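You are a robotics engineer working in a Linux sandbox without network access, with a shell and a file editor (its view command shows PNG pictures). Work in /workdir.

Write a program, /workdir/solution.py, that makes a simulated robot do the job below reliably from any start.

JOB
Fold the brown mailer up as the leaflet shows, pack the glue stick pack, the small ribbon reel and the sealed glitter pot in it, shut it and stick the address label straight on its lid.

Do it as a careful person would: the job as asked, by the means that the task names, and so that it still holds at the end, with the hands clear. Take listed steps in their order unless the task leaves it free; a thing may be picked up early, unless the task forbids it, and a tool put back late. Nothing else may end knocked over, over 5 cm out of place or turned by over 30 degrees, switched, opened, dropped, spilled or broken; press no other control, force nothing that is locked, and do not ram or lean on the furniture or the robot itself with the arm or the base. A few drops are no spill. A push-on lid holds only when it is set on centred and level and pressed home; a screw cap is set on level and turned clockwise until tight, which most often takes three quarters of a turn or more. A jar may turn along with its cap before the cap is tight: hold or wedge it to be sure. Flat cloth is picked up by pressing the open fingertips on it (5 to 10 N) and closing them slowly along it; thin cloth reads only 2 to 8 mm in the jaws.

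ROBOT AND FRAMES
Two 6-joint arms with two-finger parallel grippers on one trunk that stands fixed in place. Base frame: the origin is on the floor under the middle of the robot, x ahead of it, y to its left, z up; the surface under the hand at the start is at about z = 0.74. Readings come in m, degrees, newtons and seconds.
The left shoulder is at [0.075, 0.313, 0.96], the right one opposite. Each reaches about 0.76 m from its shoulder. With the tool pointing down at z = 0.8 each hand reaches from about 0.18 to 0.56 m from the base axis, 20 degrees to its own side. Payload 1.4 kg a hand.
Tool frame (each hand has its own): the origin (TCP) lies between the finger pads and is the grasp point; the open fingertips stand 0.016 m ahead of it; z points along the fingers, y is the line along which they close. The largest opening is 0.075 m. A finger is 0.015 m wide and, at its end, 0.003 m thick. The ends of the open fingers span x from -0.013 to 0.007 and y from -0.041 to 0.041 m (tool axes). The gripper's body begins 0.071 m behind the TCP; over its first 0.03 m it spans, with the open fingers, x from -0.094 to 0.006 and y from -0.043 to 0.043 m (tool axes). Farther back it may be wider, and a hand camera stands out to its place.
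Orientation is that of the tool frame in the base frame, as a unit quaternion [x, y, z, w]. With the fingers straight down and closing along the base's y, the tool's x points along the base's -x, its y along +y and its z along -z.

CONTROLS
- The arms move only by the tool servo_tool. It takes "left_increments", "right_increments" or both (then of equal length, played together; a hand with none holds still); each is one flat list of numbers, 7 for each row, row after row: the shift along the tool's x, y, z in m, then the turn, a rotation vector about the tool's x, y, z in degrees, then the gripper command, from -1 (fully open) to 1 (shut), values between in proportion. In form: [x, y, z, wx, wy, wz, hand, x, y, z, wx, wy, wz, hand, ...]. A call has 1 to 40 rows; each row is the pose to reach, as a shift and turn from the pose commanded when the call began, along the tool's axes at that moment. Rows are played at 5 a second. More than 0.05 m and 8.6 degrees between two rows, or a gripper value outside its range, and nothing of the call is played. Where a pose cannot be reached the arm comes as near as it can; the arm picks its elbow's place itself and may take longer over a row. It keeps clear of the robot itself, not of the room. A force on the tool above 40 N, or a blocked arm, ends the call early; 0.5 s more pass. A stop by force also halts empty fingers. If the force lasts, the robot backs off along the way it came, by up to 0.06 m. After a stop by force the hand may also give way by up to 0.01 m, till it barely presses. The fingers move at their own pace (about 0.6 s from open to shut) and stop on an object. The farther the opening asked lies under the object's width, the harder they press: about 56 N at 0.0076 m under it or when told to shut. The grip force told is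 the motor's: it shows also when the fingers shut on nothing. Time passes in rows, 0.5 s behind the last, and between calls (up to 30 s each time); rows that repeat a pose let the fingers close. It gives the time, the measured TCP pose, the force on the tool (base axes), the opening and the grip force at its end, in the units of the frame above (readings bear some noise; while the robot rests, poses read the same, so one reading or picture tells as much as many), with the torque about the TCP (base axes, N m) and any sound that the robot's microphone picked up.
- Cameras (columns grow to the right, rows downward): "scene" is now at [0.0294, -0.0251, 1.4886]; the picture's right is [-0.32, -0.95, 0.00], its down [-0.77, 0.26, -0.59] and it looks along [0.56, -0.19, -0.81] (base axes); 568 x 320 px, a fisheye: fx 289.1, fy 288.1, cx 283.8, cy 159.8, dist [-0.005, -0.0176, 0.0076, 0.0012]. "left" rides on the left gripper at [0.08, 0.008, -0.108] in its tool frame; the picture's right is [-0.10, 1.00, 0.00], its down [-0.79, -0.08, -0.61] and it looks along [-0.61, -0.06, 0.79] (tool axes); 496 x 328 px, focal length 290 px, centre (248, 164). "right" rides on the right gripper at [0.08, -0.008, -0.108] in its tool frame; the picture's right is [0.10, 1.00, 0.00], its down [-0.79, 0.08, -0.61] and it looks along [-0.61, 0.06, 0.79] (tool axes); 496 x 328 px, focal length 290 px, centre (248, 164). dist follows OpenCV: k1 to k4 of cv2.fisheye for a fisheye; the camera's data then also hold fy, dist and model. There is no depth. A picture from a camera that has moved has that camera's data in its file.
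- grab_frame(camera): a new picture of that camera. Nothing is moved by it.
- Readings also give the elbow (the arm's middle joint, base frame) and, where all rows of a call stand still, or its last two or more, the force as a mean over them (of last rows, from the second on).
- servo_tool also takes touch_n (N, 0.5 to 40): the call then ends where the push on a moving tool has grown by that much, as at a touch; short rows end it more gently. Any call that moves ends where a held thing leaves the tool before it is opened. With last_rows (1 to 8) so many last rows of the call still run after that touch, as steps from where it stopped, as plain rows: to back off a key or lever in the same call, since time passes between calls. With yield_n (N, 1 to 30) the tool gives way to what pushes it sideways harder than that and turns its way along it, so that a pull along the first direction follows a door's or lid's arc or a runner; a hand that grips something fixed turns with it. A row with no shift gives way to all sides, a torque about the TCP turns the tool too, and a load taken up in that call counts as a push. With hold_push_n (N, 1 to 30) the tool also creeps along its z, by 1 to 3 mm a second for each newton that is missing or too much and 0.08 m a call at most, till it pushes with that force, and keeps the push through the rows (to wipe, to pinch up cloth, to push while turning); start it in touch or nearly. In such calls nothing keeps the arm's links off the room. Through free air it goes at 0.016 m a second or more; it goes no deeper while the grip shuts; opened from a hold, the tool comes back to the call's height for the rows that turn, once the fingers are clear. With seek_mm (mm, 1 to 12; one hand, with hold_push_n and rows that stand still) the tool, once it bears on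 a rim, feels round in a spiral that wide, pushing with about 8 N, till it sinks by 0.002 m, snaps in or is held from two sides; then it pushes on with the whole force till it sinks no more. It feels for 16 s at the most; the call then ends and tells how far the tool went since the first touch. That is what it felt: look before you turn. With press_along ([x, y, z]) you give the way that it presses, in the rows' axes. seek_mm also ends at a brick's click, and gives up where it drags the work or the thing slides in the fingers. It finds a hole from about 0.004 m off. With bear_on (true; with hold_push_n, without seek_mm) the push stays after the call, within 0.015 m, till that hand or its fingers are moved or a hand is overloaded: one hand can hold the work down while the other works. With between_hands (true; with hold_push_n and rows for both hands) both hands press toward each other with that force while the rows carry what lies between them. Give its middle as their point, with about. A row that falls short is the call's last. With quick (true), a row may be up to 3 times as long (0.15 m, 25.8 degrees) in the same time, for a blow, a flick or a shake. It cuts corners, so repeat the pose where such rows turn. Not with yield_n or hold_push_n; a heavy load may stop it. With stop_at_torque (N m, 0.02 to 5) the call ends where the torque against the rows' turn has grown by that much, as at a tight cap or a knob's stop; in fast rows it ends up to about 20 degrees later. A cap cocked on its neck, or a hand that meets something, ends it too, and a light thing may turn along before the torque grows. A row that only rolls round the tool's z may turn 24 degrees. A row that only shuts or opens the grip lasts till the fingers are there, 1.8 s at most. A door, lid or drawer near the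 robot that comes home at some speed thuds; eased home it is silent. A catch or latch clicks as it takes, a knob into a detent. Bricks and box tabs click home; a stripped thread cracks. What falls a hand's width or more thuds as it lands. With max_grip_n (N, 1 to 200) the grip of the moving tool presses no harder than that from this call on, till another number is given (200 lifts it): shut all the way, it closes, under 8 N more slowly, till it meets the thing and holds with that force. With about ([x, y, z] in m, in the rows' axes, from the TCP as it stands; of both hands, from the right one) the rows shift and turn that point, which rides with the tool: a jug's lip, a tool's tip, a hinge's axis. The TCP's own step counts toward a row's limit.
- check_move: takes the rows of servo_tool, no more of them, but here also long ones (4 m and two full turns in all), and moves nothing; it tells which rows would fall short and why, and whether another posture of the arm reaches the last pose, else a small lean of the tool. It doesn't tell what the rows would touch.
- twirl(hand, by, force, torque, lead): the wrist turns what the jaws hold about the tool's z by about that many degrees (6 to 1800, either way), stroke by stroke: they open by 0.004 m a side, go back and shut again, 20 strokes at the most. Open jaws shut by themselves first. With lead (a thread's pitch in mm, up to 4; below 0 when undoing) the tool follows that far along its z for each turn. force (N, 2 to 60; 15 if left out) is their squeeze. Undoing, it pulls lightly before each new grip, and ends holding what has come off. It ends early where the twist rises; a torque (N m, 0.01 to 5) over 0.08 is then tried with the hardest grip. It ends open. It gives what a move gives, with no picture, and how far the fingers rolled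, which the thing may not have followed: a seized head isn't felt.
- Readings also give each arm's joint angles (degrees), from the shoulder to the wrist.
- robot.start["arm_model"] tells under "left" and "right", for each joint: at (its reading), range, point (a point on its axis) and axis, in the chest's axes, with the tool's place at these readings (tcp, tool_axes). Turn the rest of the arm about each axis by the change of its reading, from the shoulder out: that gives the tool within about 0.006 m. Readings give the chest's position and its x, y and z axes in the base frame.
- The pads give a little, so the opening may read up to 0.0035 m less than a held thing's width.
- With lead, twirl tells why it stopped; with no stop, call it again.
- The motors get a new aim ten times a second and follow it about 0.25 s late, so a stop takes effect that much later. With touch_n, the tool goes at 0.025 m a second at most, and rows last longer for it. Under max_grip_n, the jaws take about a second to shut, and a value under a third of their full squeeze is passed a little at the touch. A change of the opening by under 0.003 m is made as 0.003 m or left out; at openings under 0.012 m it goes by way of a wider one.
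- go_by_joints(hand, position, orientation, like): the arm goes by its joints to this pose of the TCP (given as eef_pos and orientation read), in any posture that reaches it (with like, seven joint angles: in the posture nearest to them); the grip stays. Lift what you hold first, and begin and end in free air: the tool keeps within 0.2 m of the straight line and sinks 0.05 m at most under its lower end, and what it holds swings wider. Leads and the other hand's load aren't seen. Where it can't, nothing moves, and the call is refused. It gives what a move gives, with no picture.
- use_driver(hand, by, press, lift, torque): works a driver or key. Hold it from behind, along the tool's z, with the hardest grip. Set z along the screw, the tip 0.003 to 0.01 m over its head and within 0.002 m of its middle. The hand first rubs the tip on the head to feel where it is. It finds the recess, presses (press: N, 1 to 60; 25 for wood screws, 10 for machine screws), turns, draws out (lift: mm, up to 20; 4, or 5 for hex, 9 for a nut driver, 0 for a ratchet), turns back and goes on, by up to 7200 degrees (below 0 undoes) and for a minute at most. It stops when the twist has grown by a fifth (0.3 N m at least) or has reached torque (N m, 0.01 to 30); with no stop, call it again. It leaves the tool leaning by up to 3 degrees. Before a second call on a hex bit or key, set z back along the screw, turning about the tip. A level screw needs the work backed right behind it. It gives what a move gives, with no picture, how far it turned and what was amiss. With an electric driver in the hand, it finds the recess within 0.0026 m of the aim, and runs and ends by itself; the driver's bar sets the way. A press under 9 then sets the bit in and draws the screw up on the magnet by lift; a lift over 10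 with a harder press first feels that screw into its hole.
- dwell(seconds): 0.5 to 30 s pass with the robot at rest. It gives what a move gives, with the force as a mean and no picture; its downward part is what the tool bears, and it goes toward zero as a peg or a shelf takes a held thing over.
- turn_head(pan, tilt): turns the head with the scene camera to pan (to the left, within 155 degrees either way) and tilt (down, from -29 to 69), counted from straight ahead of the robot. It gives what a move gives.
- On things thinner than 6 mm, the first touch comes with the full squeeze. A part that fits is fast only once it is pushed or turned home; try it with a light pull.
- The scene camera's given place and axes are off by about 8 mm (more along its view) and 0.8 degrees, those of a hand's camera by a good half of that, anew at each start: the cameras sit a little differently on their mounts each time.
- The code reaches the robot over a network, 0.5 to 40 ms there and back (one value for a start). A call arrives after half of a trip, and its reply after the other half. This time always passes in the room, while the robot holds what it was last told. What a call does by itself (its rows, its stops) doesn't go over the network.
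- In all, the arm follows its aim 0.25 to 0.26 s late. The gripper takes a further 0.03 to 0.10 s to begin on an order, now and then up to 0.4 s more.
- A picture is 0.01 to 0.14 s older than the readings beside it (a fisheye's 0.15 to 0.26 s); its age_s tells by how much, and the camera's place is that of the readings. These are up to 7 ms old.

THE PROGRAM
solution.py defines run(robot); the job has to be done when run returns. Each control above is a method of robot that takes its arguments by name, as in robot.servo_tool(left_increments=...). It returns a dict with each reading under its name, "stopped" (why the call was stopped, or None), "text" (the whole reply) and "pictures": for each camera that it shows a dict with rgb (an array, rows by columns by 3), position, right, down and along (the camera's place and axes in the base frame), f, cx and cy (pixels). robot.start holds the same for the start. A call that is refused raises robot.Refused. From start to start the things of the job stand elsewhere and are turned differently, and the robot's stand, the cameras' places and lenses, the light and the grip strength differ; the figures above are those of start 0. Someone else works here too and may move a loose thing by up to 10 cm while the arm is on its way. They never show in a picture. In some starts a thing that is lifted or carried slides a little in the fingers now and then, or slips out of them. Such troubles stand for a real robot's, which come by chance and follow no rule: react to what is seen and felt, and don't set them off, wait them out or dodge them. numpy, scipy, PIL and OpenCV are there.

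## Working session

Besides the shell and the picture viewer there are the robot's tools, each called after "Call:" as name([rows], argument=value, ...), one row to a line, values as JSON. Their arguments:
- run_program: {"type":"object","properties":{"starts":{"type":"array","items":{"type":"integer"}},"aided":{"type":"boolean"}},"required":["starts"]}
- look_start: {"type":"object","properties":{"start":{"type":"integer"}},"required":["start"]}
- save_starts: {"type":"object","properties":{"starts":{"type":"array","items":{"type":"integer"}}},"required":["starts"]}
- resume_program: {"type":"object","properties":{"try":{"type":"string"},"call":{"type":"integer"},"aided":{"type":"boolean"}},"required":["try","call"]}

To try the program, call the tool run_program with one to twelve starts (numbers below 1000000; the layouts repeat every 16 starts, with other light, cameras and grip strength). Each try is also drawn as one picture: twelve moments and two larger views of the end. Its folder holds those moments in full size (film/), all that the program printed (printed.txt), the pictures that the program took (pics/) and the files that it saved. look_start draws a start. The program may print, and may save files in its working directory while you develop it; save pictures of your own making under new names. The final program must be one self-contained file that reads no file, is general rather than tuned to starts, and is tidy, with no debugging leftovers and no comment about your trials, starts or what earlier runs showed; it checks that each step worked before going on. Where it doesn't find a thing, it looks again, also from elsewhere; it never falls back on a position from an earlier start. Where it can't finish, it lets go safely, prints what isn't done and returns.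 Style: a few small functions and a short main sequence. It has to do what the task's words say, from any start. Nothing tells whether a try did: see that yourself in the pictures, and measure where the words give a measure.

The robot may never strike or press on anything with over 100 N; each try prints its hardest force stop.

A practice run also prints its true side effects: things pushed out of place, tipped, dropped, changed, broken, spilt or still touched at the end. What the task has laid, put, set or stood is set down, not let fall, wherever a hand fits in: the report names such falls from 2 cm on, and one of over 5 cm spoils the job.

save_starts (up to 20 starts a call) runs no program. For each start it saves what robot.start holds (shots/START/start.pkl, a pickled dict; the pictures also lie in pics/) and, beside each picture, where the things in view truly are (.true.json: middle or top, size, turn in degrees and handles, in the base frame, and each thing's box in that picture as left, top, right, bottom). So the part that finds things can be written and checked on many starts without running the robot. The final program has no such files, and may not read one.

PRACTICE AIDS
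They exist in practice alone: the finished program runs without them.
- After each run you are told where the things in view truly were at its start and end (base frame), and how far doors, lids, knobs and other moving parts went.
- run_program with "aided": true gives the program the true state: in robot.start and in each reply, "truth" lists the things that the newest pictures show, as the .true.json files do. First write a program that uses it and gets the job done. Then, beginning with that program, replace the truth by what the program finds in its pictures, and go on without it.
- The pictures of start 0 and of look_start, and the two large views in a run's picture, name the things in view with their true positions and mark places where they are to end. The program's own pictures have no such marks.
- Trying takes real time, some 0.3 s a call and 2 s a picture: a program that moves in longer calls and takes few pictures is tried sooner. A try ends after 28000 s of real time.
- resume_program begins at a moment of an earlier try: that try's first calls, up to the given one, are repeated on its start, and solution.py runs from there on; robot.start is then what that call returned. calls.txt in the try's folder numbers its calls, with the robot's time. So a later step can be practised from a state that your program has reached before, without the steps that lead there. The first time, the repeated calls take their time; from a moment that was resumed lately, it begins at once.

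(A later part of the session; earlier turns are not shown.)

```bash
cd /workdir; ls; wc -l src/*.py; cat final.sh mk.sh; cat src/50_rig.py
```

```text
dev
final.sh
lg.sh
mk.sh
pics
runs
shots
sm.sh
solution.py
src
src_ctx10
src_ctx11
src_ctx12
src_ctx13
src_ctx8
src_ctx9
start0
v
   88 src/10_geometry.py
   85 src/20_arm.py
   97 src/30_mailer.py
  244 src/40_vision.py
  110 src/45_things.py
  322 src/50_rig.py
  140 src/60_shift.py
  225 src/70_fold.py
  109 src/75_sides.py
  120 src/80_lid.py
   88 src/85_pack.py
  113 src/88_label.py
  169 src/89_job.py
   14 src/90_main.py
 1924 total
#!/bin/sh
cat /workdir/src/[1-9]*.py > /workdir/solution.py
#!/bin/bash
cd /workdir; cat src/[1-8]*.py dev/debug.py "$@" > solution.py; python3 -c "import ast;ast.parse(open('solution.py').read())"


# ---------------------------------------------------------------- moving and looking

OPEN = 0.075
FRICTION = np.array([.2, .25, .25, .2, .3, .2])  # degrees by which each joint trails its command
FLEX = 0.00025                                   # metres per newton by which the links bend, unseen by the readings
Way = namedtuple('Way', 'tip R opening force step', defaults=(0., np.zeros(3), 0.04))
Load = namedtuple('Load', 'taken angle')         # the way in which a held thing was taken, and the tool's lean or swing in it


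def raised(way, height):
    return Way(way.tip + height * Z, way.R, way.opening)


def backed(way, distance):
    return Way(way.tip - distance * way.R[:, 2], way.R, way.opening)


def touching(point, R, toward=-Z, force=0 * Z, step=0.015):
    """The way that puts the shut fingers' foremost corner, toward a direction, on this point."""
    x, y, _ = np.tanh(R.T @ toward / 0.1)
    return Way(point - R @ [0.0075 * x - 0.0025, 0.003 * y, 0], R, 0., force, step)


def leg(hand, start, end, count):
    """Poses from one set of joint angles to another, with the fingertips on a straight line if that is in reach."""
    poses = [forward(hand, q)[:2] for q in np.linspace(start, end, count + 1)]
    straight = [(tip, R) for tip, (_, R) in zip(np.linspace(poses[0][0], poses[-1][0], count + 1), poses)]
    return straight if all(joints(hand, *pose)[1] > 1 for pose in straight[1:-1]) else poses


def too_far(poses, step):
    return any(np.linalg.norm(b[0] - a[0]) > step or np.linalg.norm(spin_between(a[1], b[1])) > 8 for a, b in zip(poses, poses[1:]))


class Rig:
    """The robot, moved in true coordinates, and what its pictures have told."""

    def __init__(self, robot):
        self.robot, self.reply, self.known, self.clicks, self.head = robot, robot.start, Estimate(), 0, (0, 0)
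        self.lag = {hand: np.zeros(6) for hand in SIDE}
        self.aim = {hand: joints(hand, *self.read(hand))[0] for hand in SIDE}
        self.last = {hand: Way(*self.read(hand), OPEN) for hand in SIDE}
        self.opening, self.load, self.room = {hand: OPEN for hand in SIDE}, {}, None

    def read(self, hand):
        R = Rotation.from_quat(self.reply[f'{hand}_orientation']).as_matrix()
        return np.array(self.reply[f'{hand}_eef_pos']) + TIP * R[:, 2], R

    def pose(self, hand):
        return as_it_is(hand, self.known.state[ARM[hand]], *self.read(hand))[:2]

    def width(self, hand):
        return self.reply[f'{hand}_grip_width']

    def command(self, hand, way):
        """The joint angles for a way, and the degrees left to the joints or the millimetres left to the body."""
        q, margin = command_for(hand, self.known.state[ARM[hand]], way.tip + FLEX * way.force, way.R, way.force)
        return q, min(margin, 1000 * gap_to_body(hand, *forward(hand, q)[:2], way.opening) - 6)

    def adapted(self, hand, way):
        """The way with the tool turned a little, if it has to be, till it is in reach."""
        for _ in range(9):
            if self.command(hand, way)[1] > 1:
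                return way
            way = max((way._replace(R=spin(2 * axis) @ way.R) for axis in DIRECTIONS), key=lambda way: self.command(hand, way)[1])
        raise Trouble('a pose is out of reach')

    def reaches(self, hand, ways, margin=3):
        return all(self.command(hand, way)[1] > margin for way in ways)

    def ease(self, hand, ways):
        least = min(self.command(hand, way)[1] for way in ways)
        return min(20, least) + 4 * min(0, least - 3)

    def settle(self, *hands):
        """Take the commanded pose from the readings, of hands that rest in free air."""
        for hand in hands:
            self.aim[hand] = joints(hand, *self.read(hand))[0] + self.lag[hand]

    def plan(self, paths):
        """The rows that take the hands through these ways, and the row at which each way ends."""
        rows, ends = {hand: [(*forward(hand, self.aim[hand])[:2], None)] for hand in paths}, []
        for ways in zip(*paths.values()):
            legs = {}
            for hand, way in zip(paths, ways):
                q = self.command(hand, way)[0]
                self.lag[hand] = np.clip(q - self.aim[hand] + 2 * self.lag[hand], -FRICTION, FRICTION)
                legs[hand], self.aim[hand] = (self.aim[hand], q + self.lag[hand]), q + self.lag[hand]
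            count = 1
            while any(too_far(leg(hand, *legs[hand], count), way.step) for hand, way in zip(paths, ways)):
                count += 1
            for hand, way in zip(paths, ways):
                rows[hand] += [(*pose, way.opening) for pose in leg(hand, *legs[hand], count)[1:]]
            ends.append(count + sum(ends[-1:]))
        return rows, ends

    def move(self, paths, tries=4):
        """Take one hand or both through equally many ways, and go on after a harmless stop."""
        if not tries:
            raise Trouble('a move was stopped again and again')
        paths = {hand: [self.adapted(hand, way) for way in ways] for hand, ways in paths.items()}
        rows, ends = self.plan(paths)
        self.last.update({hand: ways[-1] for hand, ways in paths.items()})
        for first in range(0, ends[-1], 40):
            row = self.play({hand: rows[hand][first:first + 41] for hand in paths})
            if row:
                return self.move({hand: ways[np.searchsorted(ends[:-1], first + row):] for hand, ways in paths.items()}, tries - 1)

    def play(self, rows, **options):
        """Tells the row of a harmless stop: card that gave way between the jaws, or a jolt on the hand that holds still."""
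        increments, before = {}, dict(self.opening)
        for hand, ((tip0, R0, _), *rest) in rows.items():
            increments[f'{hand}_increments'] = [
                float(value) for tip, R, opening in rest for value in
                (*(R0.T @ (tip - TIP * R[:, 2] - tip0) + TIP * Z), *spin_between(R0, R), 1 - 2 * opening / OPEN)]
        try:
            self.reply = self.robot.servo_tool(**increments, **options)
        except self.robot.Refused as refusal:
            self.settle(*rows)
            raise Trouble(f'a move was refused: {refusal}')
        self.clicks += 'click' in self.reply['text']
        self.opening.update({hand: poses[-1][2] for hand, poses in rows.items()})
        why = self.reply['stopped'] or 'out of reach' * ('out of reach' in self.reply['text'])
        if not why:
            return None
        self.lag = {hand: np.zeros(6) for hand in SIDE}
        self.settle(*SIDE)
        stop = re.search(r'row (\d+) \((left|right) hand', why)
        if not stop or stop[2] in rows and not ('left the tool' in why and before[stop[2]] + self.width(stop[2]) > 0.001):
            raise Trouble(f'a move ended early: {why}')
        for hand in SIDE.keys() - rows.keys():
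            if self.last[hand].force[2] < -5:
                self.move({hand: [self.last[hand]._replace(force=0.75 * self.last[hand].force)]})
        return int(stop[1])

    def arrive(self, paths):
        """A move that ends in free air."""
        self.move(paths)
        self.settle(*paths)

    def grip(self, hand, opening, **options):
        """Open or shut the jaws where they are. Tells how far they stay apart."""
        for _ in range(3):
            if not self.play({hand: [(*forward(hand, self.aim[hand])[:2], opening)] * 2}, **options):
                break
        return self.width(hand)

    def wait(self, seconds):
        self.reply = self.robot.dwell(seconds=seconds)

    def turn_head(self, pan, tilt):
        if np.abs(np.subtract(self.head, (pan, tilt))).max() > 1:
            self.reply, self.head = self.robot.turn_head(pan=float(pan), tilt=float(tilt)), (pan, tilt)
            self.wait(0.5)

    def view(self, camera):
        self.reply = {**self.reply, **self.robot.grab_frame(camera=camera)}
        return make_view(camera, self.reply['pictures'][camera], {hand: self.read(hand) for hand in SIDE},
                         {hand: self.width(hand) for hand in SIDE})

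    def look(self, camera):
        return self.known.take_in(self.view(camera))

    def glance(self, hand):
        """Check a hand's place against the mailer from close by."""
        self.known.doubt(POSE, (0.002, 0.002, 1))
        self.look(hand)

    def spot(self, camera, thing, near, reach):
        return sight(self.known.state, self.view(camera), thing, np.asarray(near), reach)

    def spot_label(self, camera, near, yaw, tilt=0):
        return sight_label(self.known.state, self.view(camera), near, yaw, tilt)

    def mailer(self, hand='right'):
        return Place(self.known.pose, -SIDE[hand])


class Place:
    """The mailer's axes on the table; with u mirrored, the left hand can do as the right one does."""

    def __init__(self, pose, mirror=1):
        self.origin, self.axes = np.array([*pose[:2], TABLE]), spin(pose[2] * Z) * [mirror, 1, 1]
        self.u, self.v = self.axes.T[:2]

    def at(self, u, v, w=0.):
        return self.origin + self.axes @ [u, v, w]

    def tool(self, lean_u, lean_v, camera):
        """A tool that leans toward +u and +v, with its camera toward a bearing counted from u."""
        return frame(-self.axes @ np.r_[np.tan(np.radians([lean_u, lean_v])), 1], self.axes @ [cosd(camera), sind(camera), 0])


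def between(x, xs, rows):
    """Rows of numbers, given at the places xs, interpolated at x."""
    return np.array([np.interp(x, xs, column) for column in np.transpose(rows)])


def leaning(heading, lean, tilt=0):
    """A tool that leans toward its camera, which points to this heading, and is tilted about that direction."""
    return spin(heading * Z) @ spin(tilt * X) @ Place([0, 0, 0]).tool(lean, 0, 0)


def from_shoulder(hand, point, lean, sideways=0, roll=0):
    """A tool at this point that leans toward its shoulder and sideways; at no roll its camera is on the shoulder's side."""
    back = shoulder(hand) - point
    return Place([0, 0, np.degrees(np.arctan2(back[1], back[0]))]).tool(lean, sideways * SIDE[hand], roll * SIDE[hand])


def come_down(rig, ways, height=0.09):
    """Bring hands to just above these ways."""
    rig.arrive({hand: [raised(way, height), raised(way, 0.012)] for hand, way in ways.items()})


def press(rig, hand, way, newtons):
    pressing = way._replace(force=-newtons * Z, step=0.012)
    rig.move({hand: [way._replace(step=0.004), pressing]})
    return pressing


def step_through(rig, hand, ways):
    """Go through these ways one by one, so that the fingers keep up."""
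    for way in ways:
        rig.move({hand: [way]})


def let_go(rig, ways, height=0.09):
    rig.arrive({hand: [way._replace(force=0 * Z, step=0.02), raised(way, height)] for hand, way in ways.items()})


def park(rig, *hands, wide=False):
    """Lift these hands and take them to their own sides, where their cameras see the mailer, or far out of the way."""
    paths = {}
    for hand in hands:
        if wide:
            spot = np.array([0.22, 0.52 * SIDE[hand], 0.95])
            R = from_shoulder(hand, spot, 0, 0, 45)
        else:
            spot = np.array([0.27, np.clip(rig.known.pose[1], -0.1, 0.03) + 0.23 * SIDE[hand], 0.99])
            R = leaning(125 * SIDE[hand], 35)
        tip, now = rig.pose(hand)
        lifted, parked = Way(tip + max(0, 0.87 - tip[2]) * Z, now, rig.opening[hand]), Way(spot, R, rig.opening[hand])
        paths[hand] = [lifted if rig.reaches(hand, [lifted]) else parked, parked, parked._replace(opening=0.)]
    rig.arrive(paths)


def retreat(rig, *hands):
    """Let go of any card, and draw the hands back along their fingers; one that holds the mailer down goes last."""
    for hand in sorted(hands, key=lambda hand: -rig.last[hand].force[2]):
        if rig.width(hand) > 0.001 and hand not in rig.load:
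            rig.grip(hand, min(OPEN, max(rig.width(hand), 0.01) + 0.02), max_grip_n=200)
        here = Way(*rig.pose(hand), rig.opening[hand], step=0.02)
        if here.tip[2] < 0.97:
            away = [way for way in (backed(here, 0.08), raised(here, 0.06), backed(here, 0.03)) if rig.reaches(hand, [way], 1)]
            rig.arrive({hand: [here] + away[:1]})


def find_mailer(rig, yaws):
    """Search the table for the mailer, turned to one of these yaws."""
    for pan, tilt in (0, 62), (-12, 58), (12, 58):
        rig.turn_head(pan, tilt)
        view = rig.view('scene')
        for _ in range(2):
            rig.known.reset(POSE, search_pose(rig.known.state, view, yaws)[POSE], (0.008, 0.008, 3))
        if rig.known.take_in(view):
            return view
    raise Trouble('the mailer is not to be seen')


def locate(rig):
    """Fit the mailer anew in the scene camera's picture; search for it if it has been moved."""
    rig.turn_head(0, 62)
    rig.known.doubt(POSE, (0.006, 0.006, 3))
    if not rig.look('scene'):
        park(rig, *SIDE, wide=True)
        find_mailer(rig, rig.known.pose[2] + np.arange(-60, 61, 5))
    return rig.mailer()


def survey(rig, creases):
    """Measure these creases and the mailer's pose with all three cameras; search for it if it has been moved."""
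    park(rig, *SIDE)
    rig.turn_head(0, 62)
    views, known = [rig.view(camera) for camera in ('scene', *SIDE)], rig.known
    state, covariance = known.state.copy(), known.covariance.copy()
    for span in 0, 20, 90:
        if span:
            known.reset(POSE, search_pose(state, views[0], state[POSE][2] + np.arange(-span, span + 1, 5))[POSE], (0.005, 0.005, 2))
        known.doubt(POSE, (0.006, 0.006, 3))
        known.measure(views, creases)
        if sum(known.take_in(view) for view in views) > 1:
            return
        known.state, known.covariance = state.copy(), covariance.copy()
    park(rig, *SIDE, wide=True)
    find_mailer(rig, range(0, 360, 5))


def viewing_way(rig, hand, target, lean, sideways, roll):
    """A way from which the hand's camera sees the target, drawn toward the shoulder till it is in reach."""
    for nearer in np.arange(0, 0.3, 0.02):
        point = target + nearer * unit((shoulder(hand) - target) * [1, 1, 0])
        R = from_shoulder(hand, point, lean, sideways, roll)
        ray = R @ unit(np.array([-0.35, 0, 1]))
        way = Way(point + 0.1 * Z - 0.06 * ray * [1, 1, 0] / max(0.5, -ray[2]), R, OPEN)
        if rig.reaches(hand, [way], 8):
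            return way
    raise Trouble('the mailer is out of reach')


def calibrate(rig, hand):
    """Learn the arm's errors from pictures of the flat blank in several postures."""
    views = []
    for posture in (10, 0, 0), (30, 0, 95), (20, 30, 60), (20, -25, -60), (35, 0, -95):
        rig.arrive({hand: [viewing_way(rig, hand, rig.mailer().at(0, 0.04), *posture)]})
        views.append(rig.view(hand))
        if not rig.known.take_in(views[-1]) and not rig.known.take_in(views[-1], 40):
            park(rig, hand)
            locate(rig)
    rig.known.take_in_fingertips(views)
    park(rig, hand)
```

```bash
cd /workdir; cat src/10_geometry.py src/20_arm.py src/30_mailer.py src/40_vision.py
```

```text
"""Fold the mailer, pack the three items, shut it and stick the address label on its lid.

Lengths are in metres and angles in degrees. The mailer's own axes are u (to its right), v (from the
front wall to the lid) and w (up). Its pose, its crease angles and the errors of both arms and of all
cameras are estimated together by fitting a model of the blank to the edges seen in the pictures.
"""
import re
from collections import namedtuple

import cv2
import numpy as np
from scipy.ndimage import map_coordinates
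from scipy.optimize import least_squares
from scipy.spatial.transform import Rotation

TABLE = 0.74
SIDE = {'left': 1, 'right': -1}
OTHER = {'left': 'right', 'right': 'left'}
X, Y, Z = np.eye(3)
DOWN = np.diag([-1., 1, -1])
DIRECTIONS = [v / np.linalg.norm(v) for v in np.argwhere(np.ones((3, 3, 3))) - 1 if v.any()]


class Trouble(Exception):
    """A step did not go as planned."""


# ---------------------------------------------------------------- geometry

def sind(a):
    return np.sin(np.radians(a))


def cosd(a):
    return np.cos(np.radians(a))


def wrap(a):
    return (a + 180) % 360 - 180


def unit(v):
    return v / (np.linalg.norm(v, axis=-1, keepdims=True) + 1e-12)


def spin(vector):
    return cv2.Rodrigues(np.radians(np.asarray(vector, float)))[0]


def spin_between(A, B):
    return Rotation.from_matrix(A.T @ B).as_rotvec(degrees=True)


def frame(z, x):
    z = unit(z)
    x = unit(x - z * (z @ x))
    return np.column_stack([x, np.cross(z, x), z])


def shifts(axes):
    """Twists (velocity of the origin, rate of turn) of unit shifts along these axes."""
    return np.hstack([axes, 0 * axes])


def turns(axes, points):
    """Twists of turns by one degree about these axes through these points."""
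    return np.radians(np.hstack([np.cross(points, axes), axes]))


def camera_of(picture):
    return np.array(picture['position']), np.column_stack([picture['right'], picture['down'], picture['along']])


def project(picture, camera, points):
    """Pixels of points in the base frame."""
    d = (points - camera[0]) @ camera[1]
    centre = [picture['cx'], picture['cy']]
    if picture.get('model') != 'fisheye':
        return d[..., :2] / np.maximum(d[..., 2:], 1e-3) * picture['f'] + centre
    r = np.hypot(d[..., :1], d[..., 1:2]) + 1e-9
    a = np.arctan2(r, d[..., 2:])
    a = a * (1 + sum(k * a ** (2 * i + 2) for i, k in enumerate(picture['dist'])))
    return d[..., :2] * a / r * [picture['f'], picture['fy']] + centre


def sample(image, pixels):
    return map_coordinates(image, [pixels[..., 1], pixels[..., 0]], order=1, cval=np.nan)


# ---------------------------------------------------------------- the arms

LIMITS = np.array([[-148, 173], [-88, 118], [2, 175], [-88, 88], [2, 178], [-118, 118]], float)
STIFFNESS = np.array([80, 80, 80, 11, 11, 11.])  # N m per radian
STAND = np.array([0.15, 0.85])                   # how far forward and up the robot's stand reaches
MOST_GIVE = 0.109                                # an arm that stays farther from its command counts as blocked
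TIP = 0.016                                      # the fingertips stand this far ahead of the TCP


def shoulder(hand):
    return np.array([0.06, 0.3 * SIDE[hand], 0.96])


def joints(hand, tip, R):
    """Joint angles for a pose of the fingertips, and how many degrees they stay within their limits."""
    s = SIDE[hand]
    wrist = tip - R @ [0.044, 0, 0.1663 + TIP] - shoulder(hand)
    swing = np.degrees(np.arctan2(wrist[1], wrist[0]))
    pitch, yaw, roll = Rotation.from_matrix(spin(-swing * Z) @ R @ DOWN).as_euler('YXZ', degrees=True)
    r, h = np.hypot(*wrist[:2]) - 0.02 + 0.074 * sind(pitch), wrist[2] + 0.074 * cosd(pitch)
    a, b, d = 0.264, 0.2522, np.hypot(r, h)
    bend, rise = np.degrees(np.arccos(np.clip([(d * d - a * a - b * b) / (2 * a * b), (d * d + a * a - b * b) / (2 * a * d)], -1, 1)))
    upper, elbow = np.degrees(np.arctan2(r, h)) - rise, bend + 13.76
    q = np.array([-s * swing, upper, elbow, 180 + pitch - upper - elbow, 90 + s * yaw, s * roll])
    return q, min(*(q - LIMITS[:, 0]), *(LIMITS[:, 1] - q), 1000 * (a + b - d) - 2)


def forward(hand, q):
    """The pose of the fingertips for joint angles, and each joint's axis and a point on it."""
    s = SIDE[hand]
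    links = [(shoulder(hand), -s * Z, 0), ([0.02, 0, 0], Y, 0), ([0, 0, 0.264], Y, 90),
             ([0.245, 0, 0.06], Y, 90), ([0, 0, -0.074], s * X, 90), ([0, 0, 0], s * Z, 0)]
    p, R, axes, points = np.zeros(3), np.eye(3), [], []
    for (offset, axis, zero), angle in zip(links, q):
        p = p + R @ offset
        axes.append(R @ axis)
        points.append(p)
        R = R @ spin(axis * (angle - zero))
    return p + R @ [-0.044, 0, -0.1663 - TIP], R @ DOWN, np.array(axes), np.array(points)


def as_it_is(hand, errors, tip, R):
    """The true pose for a pose that is read, and the twists of the errors: shift, tilt, joint offsets."""
    tilt, base = spin([*errors[3:5], 0]), shoulder(hand)
    tip, R, axes, points = forward(hand, joints(hand, tip, R)[0] + errors[5:11])
    moved = (np.vstack([tip, base, base, points]) - base) @ tilt.T + base + errors[:3]
    return moved[0], tilt @ R, np.vstack([shifts(np.eye(3)), turns(np.vstack([X, Y, axes @ tilt.T]), moved[1:])])


def command_for(hand, errors, tip, R, force):
    """The joint angles to command for the soft arm to be at a true pose and exert a force there, and their margin."""
    tilt, base = spin([*errors[3:5], 0]), shoulder(hand)
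    tip = tilt.T @ (tip - errors[:3] - base) + base
    q, margin = joints(hand, tip, tilt.T @ R)
    axes, points = forward(hand, q)[2:]
    levers = np.cross(axes, tip - points)
    give = levers @ force / STIFFNESS
    q = q - errors[5:11] + np.degrees(give) * MOST_GIVE / max(MOST_GIVE, np.linalg.norm(give @ levers))
    return q, min(margin + 5, *(q - LIMITS[:, 0]), *(LIMITS[:, 1] - q), q[2] - 16)


def hand_balls(tip, R, opening):
    """Balls (x, y, z, radius) that fill the fingers and the gripper with its camera."""
    finger = [(-2, 2, -4, 6), (-6, 3, -14, 9), (-5, 6, -28, 11), (-20, 5, -28, 11), (-9, 10, -48, 16), (-34, 10, -48, 16),
              (-12, 14, -70, 19), (-38, 14, -70, 19), (-62, 14, -70, 19)]
    body = [(x, y, -102, 22) for x in (-12, -44, -76) for y in (-25, 25)] + [(-87, y, -102, 16) for y in (-37, 37)]
    body += [(-44, 0, -140, 36), (40, 0, -150, 20), (88, 0, -141, 26)]
    balls = np.array([(x, s * (y + 500 * opening), z, r) for s in (-1, 1) for x, y, z, r in finger] + body) / 1000
    return np.c_[tip + balls[:, :3] @ R.T, balls[:, 3]]


def arm_balls(hand, tip, R, opening):
    axes, points = forward(hand, joints(hand, tip, R)[0])[2:]
    motor = [(*(points[4] + SIDE[hand] * out * axes[4]), 0.036) for out in (0.045, 0.072)]
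    links = np.vstack([np.linspace(a, b, 6) for a, b in zip(points[1:4], points[2:5])])
    return np.vstack([hand_balls(tip, R, opening), motor, np.c_[links, np.full(len(links), 0.05)]])


def gap_to_body(hand, tip, R, opening):
    """How far the arm stays from the stand, and the hand from its shoulder."""
    arm, gripper = arm_balls(hand, tip, R, opening), hand_balls(tip, R, opening)
    return min((np.hypot(*np.maximum(arm[:, [0, 2]] - STAND, 0).T) - arm[:, 3]).min(),
               (np.linalg.norm(gripper[:, :2] - shoulder(hand)[:2], axis=1) - gripper[:, 3]).min() - 0.065)


# ---------------------------------------------------------------- the mailer

Panel = namedtuple('Panel', 'parent crease way outline')
HALF_CARD = 0.0015


def mailer_panels():
    """Each panel's parent, a point of its crease, the way it points and its outline, all as it lies flat."""
    middle = {
        'base': (None, 0, 0, [(88.5, -51.5), (88.5, 51.5)]),
        'front': ('base', -51.5, -1, [(0, -94), (8.5, -98.5), (11, -104.5), (85, -104.5), (85, -51.5)]),
        'back': ('base', 51.5, 1, [(85, 51.5), (85, 104.5)]),
        'lid': ('back', 104.5, 1, [(77, 104.5), (77, 204)]),
        'flap': ('lid', 204, 1, [(73, 204), (73, 233), (70, 241), (64, 248), (54, 252)])}
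    ear = [(85, 53), (131, 53), (131, 86.5), (106, 101), (85, 101.5)]
    sides = {
        'front ear': ('front', 85, [(u, -v) for u, v in ear[::-1]]),
        'back ear': ('back', 85, ear),
        'outer': ('base', 88.5, [(88.5, -52), (141.5, -52), (141.5, 52), (88.5, 52)]),
        'top': ('outer', 141.5, [(141.5, -48.3), (148, -48.3), (148, 48.3), (141.5, 48.3)]),
        'inner': ('top', 148, [(148, -48.3), (197, -45.7), (197, 45.7), (148, 48.3)]),
        'wing': ('lid', 77, [(77, 106.5), (88, 109), (100, 118), (112, 133), (121.5, 150), (121.5, 181), (77, 201)])}
    panels = {name: (parent, (0, v), (0, way), half + [(-a, b) for a, b in half[::-1] if a])
              for name, (parent, v, way, half) in middle.items()}
    for hand, s in SIDE.items():
        for name, (parent, u, outline) in sides.items():
            panels[f'{hand} {name}'] = (f'{hand} {parent}' if parent in sides else parent, (-s * u, 0), (-s, 0),
                                        [(-s * a, b) for a, b in outline[::-s]])
    return {name: Panel(parent, np.r_[crease, 1.5] / 1000, np.r_[way, 0.], np.array([(u, v, 1.5) for u, v in outline]) / 1000)
            for name, (parent, crease, way, outline) in panels.items()}


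PANELS = mailer_panels()
NAMES = list(PANELS)
CREASES = NAMES[1:]


def carries(crease, name):
    return name is not None and (name == crease or carries(crease, PANELS[name].parent))


def panel_map():
    """Which panel covers each square millimetre of the flat blank; -1 for none."""
    cells = np.full((600, 600), -1, np.int16)
    for k, panel in enumerate(PANELS.values()):
        cv2.fillPoly(cells, [np.int32(np.round(panel.outline[:, :2] * 1000 + 300))], k)
    return cells


def panel_at(flat):
    cell = np.int32(np.clip(np.round(flat[..., :2] * 1000 + 300), 0, 599))
    return PANEL_MAP[cell[..., 1], cell[..., 0]]


def rim_points(spacing=0.007):
    """Points along all panel outlines: the panel, the place, the outward direction and whether the card is cut there."""
    found = []
    for k, panel in enumerate(PANELS.values()):
        for a, b in zip(panel.outline, np.roll(panel.outline, -1, 0)):
            count = int(np.linalg.norm(b - a) / spacing) + 1
            for t in (np.arange(count) + 0.5) / count:
                point, out = a + t * (b - a), np.cross(unit(b - a), Z)
                beyond = panel_at(point + 0.002 * out)
                found.append((k, point, out, beyond < 0 or NAMES[beyond] != panel.parent and PANELS[NAMES[beyond]].parent != NAMES[k]))
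    return [np.array(column) for column in zip(*found)]


PANEL_MAP = panel_map()
RIM_PANEL, RIM_POINT, RIM_OUT, RIM_CUT = rim_points()
RIM_CARRIED = np.array([[carries(crease, name) for crease in CREASES] for name in NAMES])[RIM_PANEL]


def fold(pose, angles):
    """Each panel's turn and shift from flat to base coordinates, and the twists of x, y, yaw and all creases."""
    placed = {'base': (spin(pose[2] * Z), np.array([*pose[:2], TABLE]))}
    axes, points = [Z], [placed['base'][1]]
    for name, angle in zip(CREASES, angles):
        panel = PANELS[name]
        R, t = placed[panel.parent]
        axis = np.array([panel.way[1], -panel.way[0], 0])
        bent = R @ spin(axis * angle)
        axes.append(R @ axis)
        points.append(t + R @ panel.crease)
        placed[name] = bent, points[-1] - bent @ panel.crease
    R, t = map(np.array, zip(*placed.values()))
    return R, t, np.vstack([shifts(np.array([X, Y])), turns(np.array(axes), np.array(points))])


def first_hit(R, t, eye, points):
    """The panel that the ray from the eye through each point meets first; -1 for none."""
    start = np.einsum('kji,kj->ki', R, eye - t)[:, None]
    rays = (points - eye) @ R
    reach = (HALF_CARD * (1 + np.sign(start[..., 2] - HALF_CARD)) - start[..., 2]) / (rays[..., 2] + 1e-12)
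    met = (panel_at(start + reach[..., None] * rays) == np.arange(len(R))[:, None]) & (reach > 0)
    return np.where(met.any(0), np.where(met, reach, np.inf).argmin(0), -1)



# ---------------------------------------------------------------- fitting the model to pictures

ARM = {'left': slice(0, 11), 'right': slice(11, 22)}
MOUNT = {'left': slice(22, 28), 'right': slice(28, 34), 'scene': slice(34, 40)}
JITTER, POSE, ANGLES = slice(40, 46), slice(46, 49), slice(49, 49 + len(CREASES))
ARM_SPREAD = [.01, .006, .004, .7, .7, 1, 1, 1, 3, 2, 2]
ARM_DRIFT = [.0005] * 3 + [0, 0, .05, .05, .05, .15, .15, .15]
MOUNT_SPREAD = {'left': [.003] * 3 + [.4] * 3, 'right': [.003] * 3 + [.4] * 3, 'scene': [.006] * 3 + [.6] * 3}
JITTER_SPREAD = {'left': [.001] * 3 + [.25] * 3, 'right': [.001] * 3 + [.25] * 3, 'scene': [.0003] * 3 + [.03] * 3}

View = namedtuple('View', 'name picture poses openings brown light')


def make_view(name, picture, poses, openings):
    rgb = cv2.GaussianBlur(np.float32(picture['rgb']), (0, 0), 0.6)
    red, blue, light = rgb[..., 0], rgb[..., 2], rgb.mean(2)
    cast = min(1.3, np.percentile((red / (blue + 1))[light >= min(60, np.median(light))], 30))
    return View(name, picture, poses, openings, red - cast * blue, light)


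def true_camera(state, view):
    """The camera's true place and axes, and how each entry of the state moves it."""
    place, axes = camera_of(view.picture)
    twists = np.zeros((len(state), 6))
    if view.name in SIDE:
        tip, R = view.poses[view.name]
        true_tip, true_R, twists[ARM[view.name]] = as_it_is(view.name, state[ARM[view.name]], tip, R)
        place, axes = true_tip + true_R @ R.T @ (place - tip), true_R @ R.T @ axes
    twists[MOUNT[view.name]] = twists[JITTER] = np.vstack([shifts(axes.T), turns(axes.T, place)])
    error = state[MOUNT[view.name]] + state[JITTER]
    return (place + axes @ error[:3], axes @ spin(error[3:])), twists


def behind_arms(state, view, eye, points):
    """Which points an arm hides from the eye."""
    balls = np.vstack([arm_balls(hand, *as_it_is(hand, state[ARM[hand]], *view.poses[hand])[:2], view.openings[hand])
                       for hand in SIDE])
    balls = balls[np.linalg.norm(balls[:, :3] - eye, axis=1) > 0.08]
    rays, centres = points - eye, balls[:, :3] - eye
    along = np.clip(unit(rays) @ centres.T, 0, np.linalg.norm(rays, axis=1)[:, None])
    misses = (centres ** 2).sum(1) + along ** 2 - 2 * along * (unit(rays) @ centres.T)
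    return (misses < (balls[:, 3] + 0.003) ** 2).any(1)


Edges = namedtuple('Edges', 'index pixels steps shade J')


def visible_edges(state, view, chosen=slice(None)):
    """The rim points that should show as edges, with their pixels, a pixel's step outward and their Jacobian.

    Where more card lies beyond an edge, its shade tells whether that should be lighter (1) or darker (-1).
    """
    camera, camera_twists = true_camera(state, view)
    eye, index = camera[0], np.arange(len(RIM_PANEL))[chosen]
    R, t, twists = fold(state[POSE], state[ANGLES])
    faces = R[:, :, 2] * np.sign(((eye - t) * R[:, :, 2]).sum(1) - HALF_CARD)[:, None]
    panel = RIM_PANEL[index]
    out, face = np.einsum('nij,nj->ni', R[panel], RIM_OUT[index]), faces[panel]
    points = np.einsum('nij,nj->ni', R[panel], RIM_POINT[index]) + t[panel] + HALF_CARD * face
    rays, pixel = unit(points - eye), np.linalg.norm(points - eye, axis=1)[:, None] / view.picture['f']
    normal = unit(np.cross(np.cross(face, out), rays))
    normal *= np.sign((normal * out).sum(1))[:, None]
    step = normal * pixel
    shows = (first_hit(R, t, eye, points - 2 * step - 0.0005 * out) == panel) & ((points - eye) @ camera[1][:, 2] > 0.04)
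    beyond = first_hit(R, t, eye, points + 2 * step + 0.002 * normal)
    shade = np.where(beyond < 0, 0, np.fix(2.5 * (faces[beyond, 2].clip(0) - face[:, 2].clip(0))).clip(-1, 1))
    shows &= ((beyond < 0) | (shade != 0)) & ~behind_arms(state, view, eye, points)
    points = points - 2 * HALF_CARD * face * (RIM_CUT[index] & (shade > 0) & ((face * normal).sum(1) < 0))[:, None]
    wrench = np.hstack([normal, np.cross(points, normal)]) / pixel
    J = -wrench @ camera_twists.T
    J[:, POSE.start:] = wrench @ twists.T * np.hstack([np.ones((len(index), 3)), RIM_CARRIED[index]])
    pixels = project(view.picture, camera, points)
    shows &= ((pixels > 3) & (pixels < np.array(view.brown.shape[::-1]) - 4)).all(1)
    steps = project(view.picture, camera, points + step) - pixels
    return Edges(*(column[shows] for column in (index, pixels, steps, shade, J)))


def edge_offsets(view, edges, reach):
    """How many pixels farther out than expected the edges lie; nan where none is within reach."""
    offsets = np.arange(-np.ceil(np.max(reach, initial=1)) - 1, np.ceil(np.max(reach, initial=1)) + 1.1, 0.5)
    spots = edges.pixels[:, None] + offsets[:, None] * edges.steps[:, None]
    inner = edges.shade[:, None] != 0
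    profile = np.where(inner, -0.5 * edges.shade[:, None] * sample(view.light, spots), sample(view.brown, spots))
    fall, offsets = np.nan_to_num(profile[:, :-3] - profile[:, 3:]), offsets[:-3] + 0.75
    least = np.where(inner, 0.06, 0.15) * (np.abs(profile[:, :-3]) + 15)
    peak = (fall[:, 1:-1] >= fall[:, :-2]) & (fall[:, 1:-1] >= fall[:, 2:]) & (fall > least)[:, 1:-1]
    worth = peak * fall[:, 1:-1] * (1 - (offsets[1:-1] / np.reshape(reach, (-1, 1)) / 1.2) ** 2)
    best, rows = worth.argmax(1) + 1, np.arange(len(spots))
    a, b, c = (fall[rows, best + k] for k in (-1, 0, 1))
    return np.where(worth.max(1) > 0, offsets[best] + 0.25 * (a - c) / (a - 2 * b + c - 1e-6), np.nan)


def support(state, view, chosen=slice(None)):
    """For each rim point that should show, how well it lies on an edge (0 to 1)."""
    return np.nan_to_num(np.exp(-(edge_offsets(view, visible_edges(state, view, chosen), 3) / 1.5) ** 2))


def refine(mean, covariance, view, state, narrowings=(1, .7, .5, .35, .2, .1, .05, 0)):
    """One picture's update of a Kalman filter, iterated from this state."""
    prior, spread = np.linalg.inv(covariance), covariance
    for narrowing in narrowings:
        edges = visible_edges(state, view)
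        reach = np.clip(2.5 * narrowing * np.sqrt((edges.J @ covariance * edges.J).sum(1)), 3, 40)
        offsets = edge_offsets(view, edges, reach)
        J, reach, offsets = (a[np.isfinite(offsets)] for a in (edges.J, reach, offsets))
        change = 0 * state
        for _ in range(4):
            weights = 0.4 / (1 + ((offsets - J @ change) * 3 / reach) ** 2) ** 2 * 3 / reach
            spread = np.linalg.inv(prior + J.T * weights @ J)
            change = spread @ (J.T @ (weights * offsets) - prior @ (state - mean))
        state = state + change
    return state, (spread + spread.T) / 2


def scan_crease(state, view, crease, span):
    """The state with this crease at the angle, within the span, that fits the picture best."""
    k, trials = CREASES.index(crease), []
    for change in np.arange(-span, span + 1, 3.):
        trial = state.copy()
        trial[ANGLES.start + k] += change
        fits = support(trial, view, RIM_CARRIED[:, k])
        trials.append(((fits - 0.2).sum() - (change / span) ** 2, trial))
    return max(trials, key=lambda trial: trial[0])[1]


def search_pose(state, view, yaws):
    """The state with the mailer at the place and the yaw where its outline matches the picture best."""
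    camera, cell, half = true_camera(state, view)[0], 0.004, 80
    xs, ys = np.arange(-0.12, 0.95, cell), np.arange(-0.7, 0.7, cell)
    table = np.stack(np.broadcast_arrays(xs[:, None], ys, TABLE), -1)
    brown = np.nan_to_num(sample(view.brown / (view.light + 20), project(view.picture, camera, table)))
    brown = np.float32(np.clip(brown - np.median(brown[100:200, 100:250]).clip(max=0.05), 0, 0.2))
    trials = []
    for yaw in yaws:
        R, t, _ = fold([*state[POSE][:2], yaw], state[ANGLES])
        shape = np.zeros((2 * half + 1,) * 2, np.uint8)
        for panel, Q, shift in zip(PANELS.values(), R, t):
            rays = panel.outline @ Q.T + shift - camera[0]
            flat = camera[0][:2] + rays[:, :2] * (TABLE - camera[0][2]) / rays[:, 2:] - state[POSE][:2]
            cv2.fillPoly(shape, [np.int32(np.round(flat[:, ::-1] / cell + half))], 1)
        inside, around = shape - cv2.erode(shape, np.ones((7, 7))), cv2.dilate(shape, np.ones((7, 7))) - shape
        match = cv2.matchTemplate(brown, np.float32(inside / inside.sum() - around / around.sum()), cv2.TM_CCORR)
        i, j = np.unravel_index(match.argmax(), match.shape)
        trials.append((match[i, j], xs[i + half], ys[j + half], yaw))
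    state = state.copy()
    state[POSE] = max(trials)[1:]
    return state


def fingertip_pixels(light, expected):
    """Where the dark fingertips end near the expected pixels; nan if that isn't clear."""
    found = []
    for x, y in np.int32(expected):
        window = cv2.resize(light[y - 26:y + 34, x - 30:x + 30], None, fx=4, fy=4)
        labels = cv2.connectedComponents(np.uint8(window < (np.percentile(window[-30:], 15) + np.median(window[:24])) / 2))[1]
        ys, xs = np.nonzero(labels == np.bincount(labels[-1], minlength=2)[1:].argmax() + 1)
        top = ys.min(initial=len(labels))
        found.append([xs[ys < top + 6].mean() / 4 + x - 30.4, top / 4 + y - 26.5] if 0 < top < 210 else [np.nan] * 2)
    return np.array(found)


class Estimate:
    """All that is known of the arms' errors, the cameras' mounts and the mailer."""

    def __init__(self):
        spread = np.r_[ARM_SPREAD, ARM_SPREAD, *MOUNT_SPREAD.values(), np.ones(9), [0.5] * len(CREASES)]
        self.state, self.covariance = np.zeros(len(spread)), np.diag(spread ** 2)

    @property
    def pose(self):
        return self.state[POSE].copy()

    def angle(self, crease):
        return self.state[ANGLES][CREASES.index(crease)]

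    def spread(self, crease):
        return np.sqrt(self.covariance.diagonal()[ANGLES][CREASES.index(crease)])

    def doubt(self, entries, spread):
        self.covariance[entries, entries] += np.diag(np.square(spread))

    def reset(self, entries, values, spread):
        self.state[entries] = values
        self.covariance[entries, :] = self.covariance[:, entries] = 0
        self.doubt(entries, spread)

    def expect(self, crease, angle, spread=10):
        k = ANGLES.start + CREASES.index(crease)
        self.reset(slice(k, k + 1), angle, [spread])

    def take_in(self, view, guesses=0):
        """Fit the model to a picture, also from some random guesses. Tells whether it fitted; if not, the estimate stays as it was."""
        self.reset(JITTER, 0, JITTER_SPREAD[view.name])
        if view.name in SIDE:
            self.doubt(ARM[view.name], ARM_DRIFT)
        starts = [self.state, *np.random.default_rng(0).multivariate_normal(self.state, self.covariance, guesses)]
        state, covariance = max((refine(self.state, self.covariance, view, start) for start in starts), key=lambda fit: support(fit[0], view).sum())
        doubtful = [crease for crease in CREASES if self.spread(crease) > 5]
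        for crease in doubtful:
            state = scan_crease(state, view, crease, 3 * round(self.spread(crease)))
        if doubtful:
            state, covariance = refine(self.state, self.covariance, view, state, (.1, .05, 0, 0))
        fits = support(state, view)
        if len(fits) < 20 or fits.mean() < 0.5:
            return False
        self.state, self.covariance = state, covariance
        return True

    def measure(self, views, creases):
        """Set these creases, one after the other, to the angles at which their panels fit the pictures best."""
        states = []
        for view in views:
            self.reset(JITTER, 0, JITTER_SPREAD[view.name])
            states.append(refine(self.state, self.covariance, view, self.state)[0])
        order = [CREASES.index(crease) for crease in creases]
        for n, k in enumerate(order):
            angles = np.arange(-3 if PANELS[CREASES[k]].parent == 'base' else -60, 115, 3.)
            chosen, scores = RIM_CARRIED[:, k] & ~RIM_CARRIED[:, [j for j in order[n + 1:] if carries(CREASES[k], CREASES[j])]].any(1), []
            for angle in angles:
                for state in states:
                    state[ANGLES.start + k] = angle
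                scores.append(sum((support(state, view, chosen) - 0.3).sum() for state, view in zip(states, views)))
            best = angles[np.argmax(scores - 3 * np.tanh(np.abs(angles - self.angle(CREASES[k])) / 30))]
            self.expect(CREASES[k], best, 3)
            for state in states:
                state[ANGLES.start + k] = best

    def take_in_fingertips(self, views):
        """Tie a hand's camera to its fingertips, from pictures with one opening and changing backgrounds."""
        view = views[-1]
        camera, twists = true_camera(self.state, view)
        tip, R, _ = as_it_is(view.name, self.state[ARM[view.name]], *view.poses[view.name])
        points = np.array([tip + R @ [0.005, s * (view.openings[view.name] / 2 + 0.0015), 0] for s in (-1, 1)])
        expected = project(view.picture, camera, points)
        missed = (fingertip_pixels(np.percentile([v.light for v in views], 75, axis=0), expected) - expected).ravel()
        J = np.zeros((4, len(self.state)))
        for k in range(len(self.state))[MOUNT[view.name]]:
            moved = points - 1e-3 * (twists[k, :3] + np.cross(twists[k, 3:], points))
            J[:, k] = 1e3 * (project(view.picture, camera, moved) - expected).ravel()
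        J, missed = J[np.isfinite(missed)], missed[np.isfinite(missed)]
        gain = self.covariance @ J.T @ np.linalg.inv(J @ self.covariance @ J.T + np.eye(len(J)))
        self.state, self.covariance = self.state + gain @ missed, self.covariance - gain @ J @ self.covariance
```

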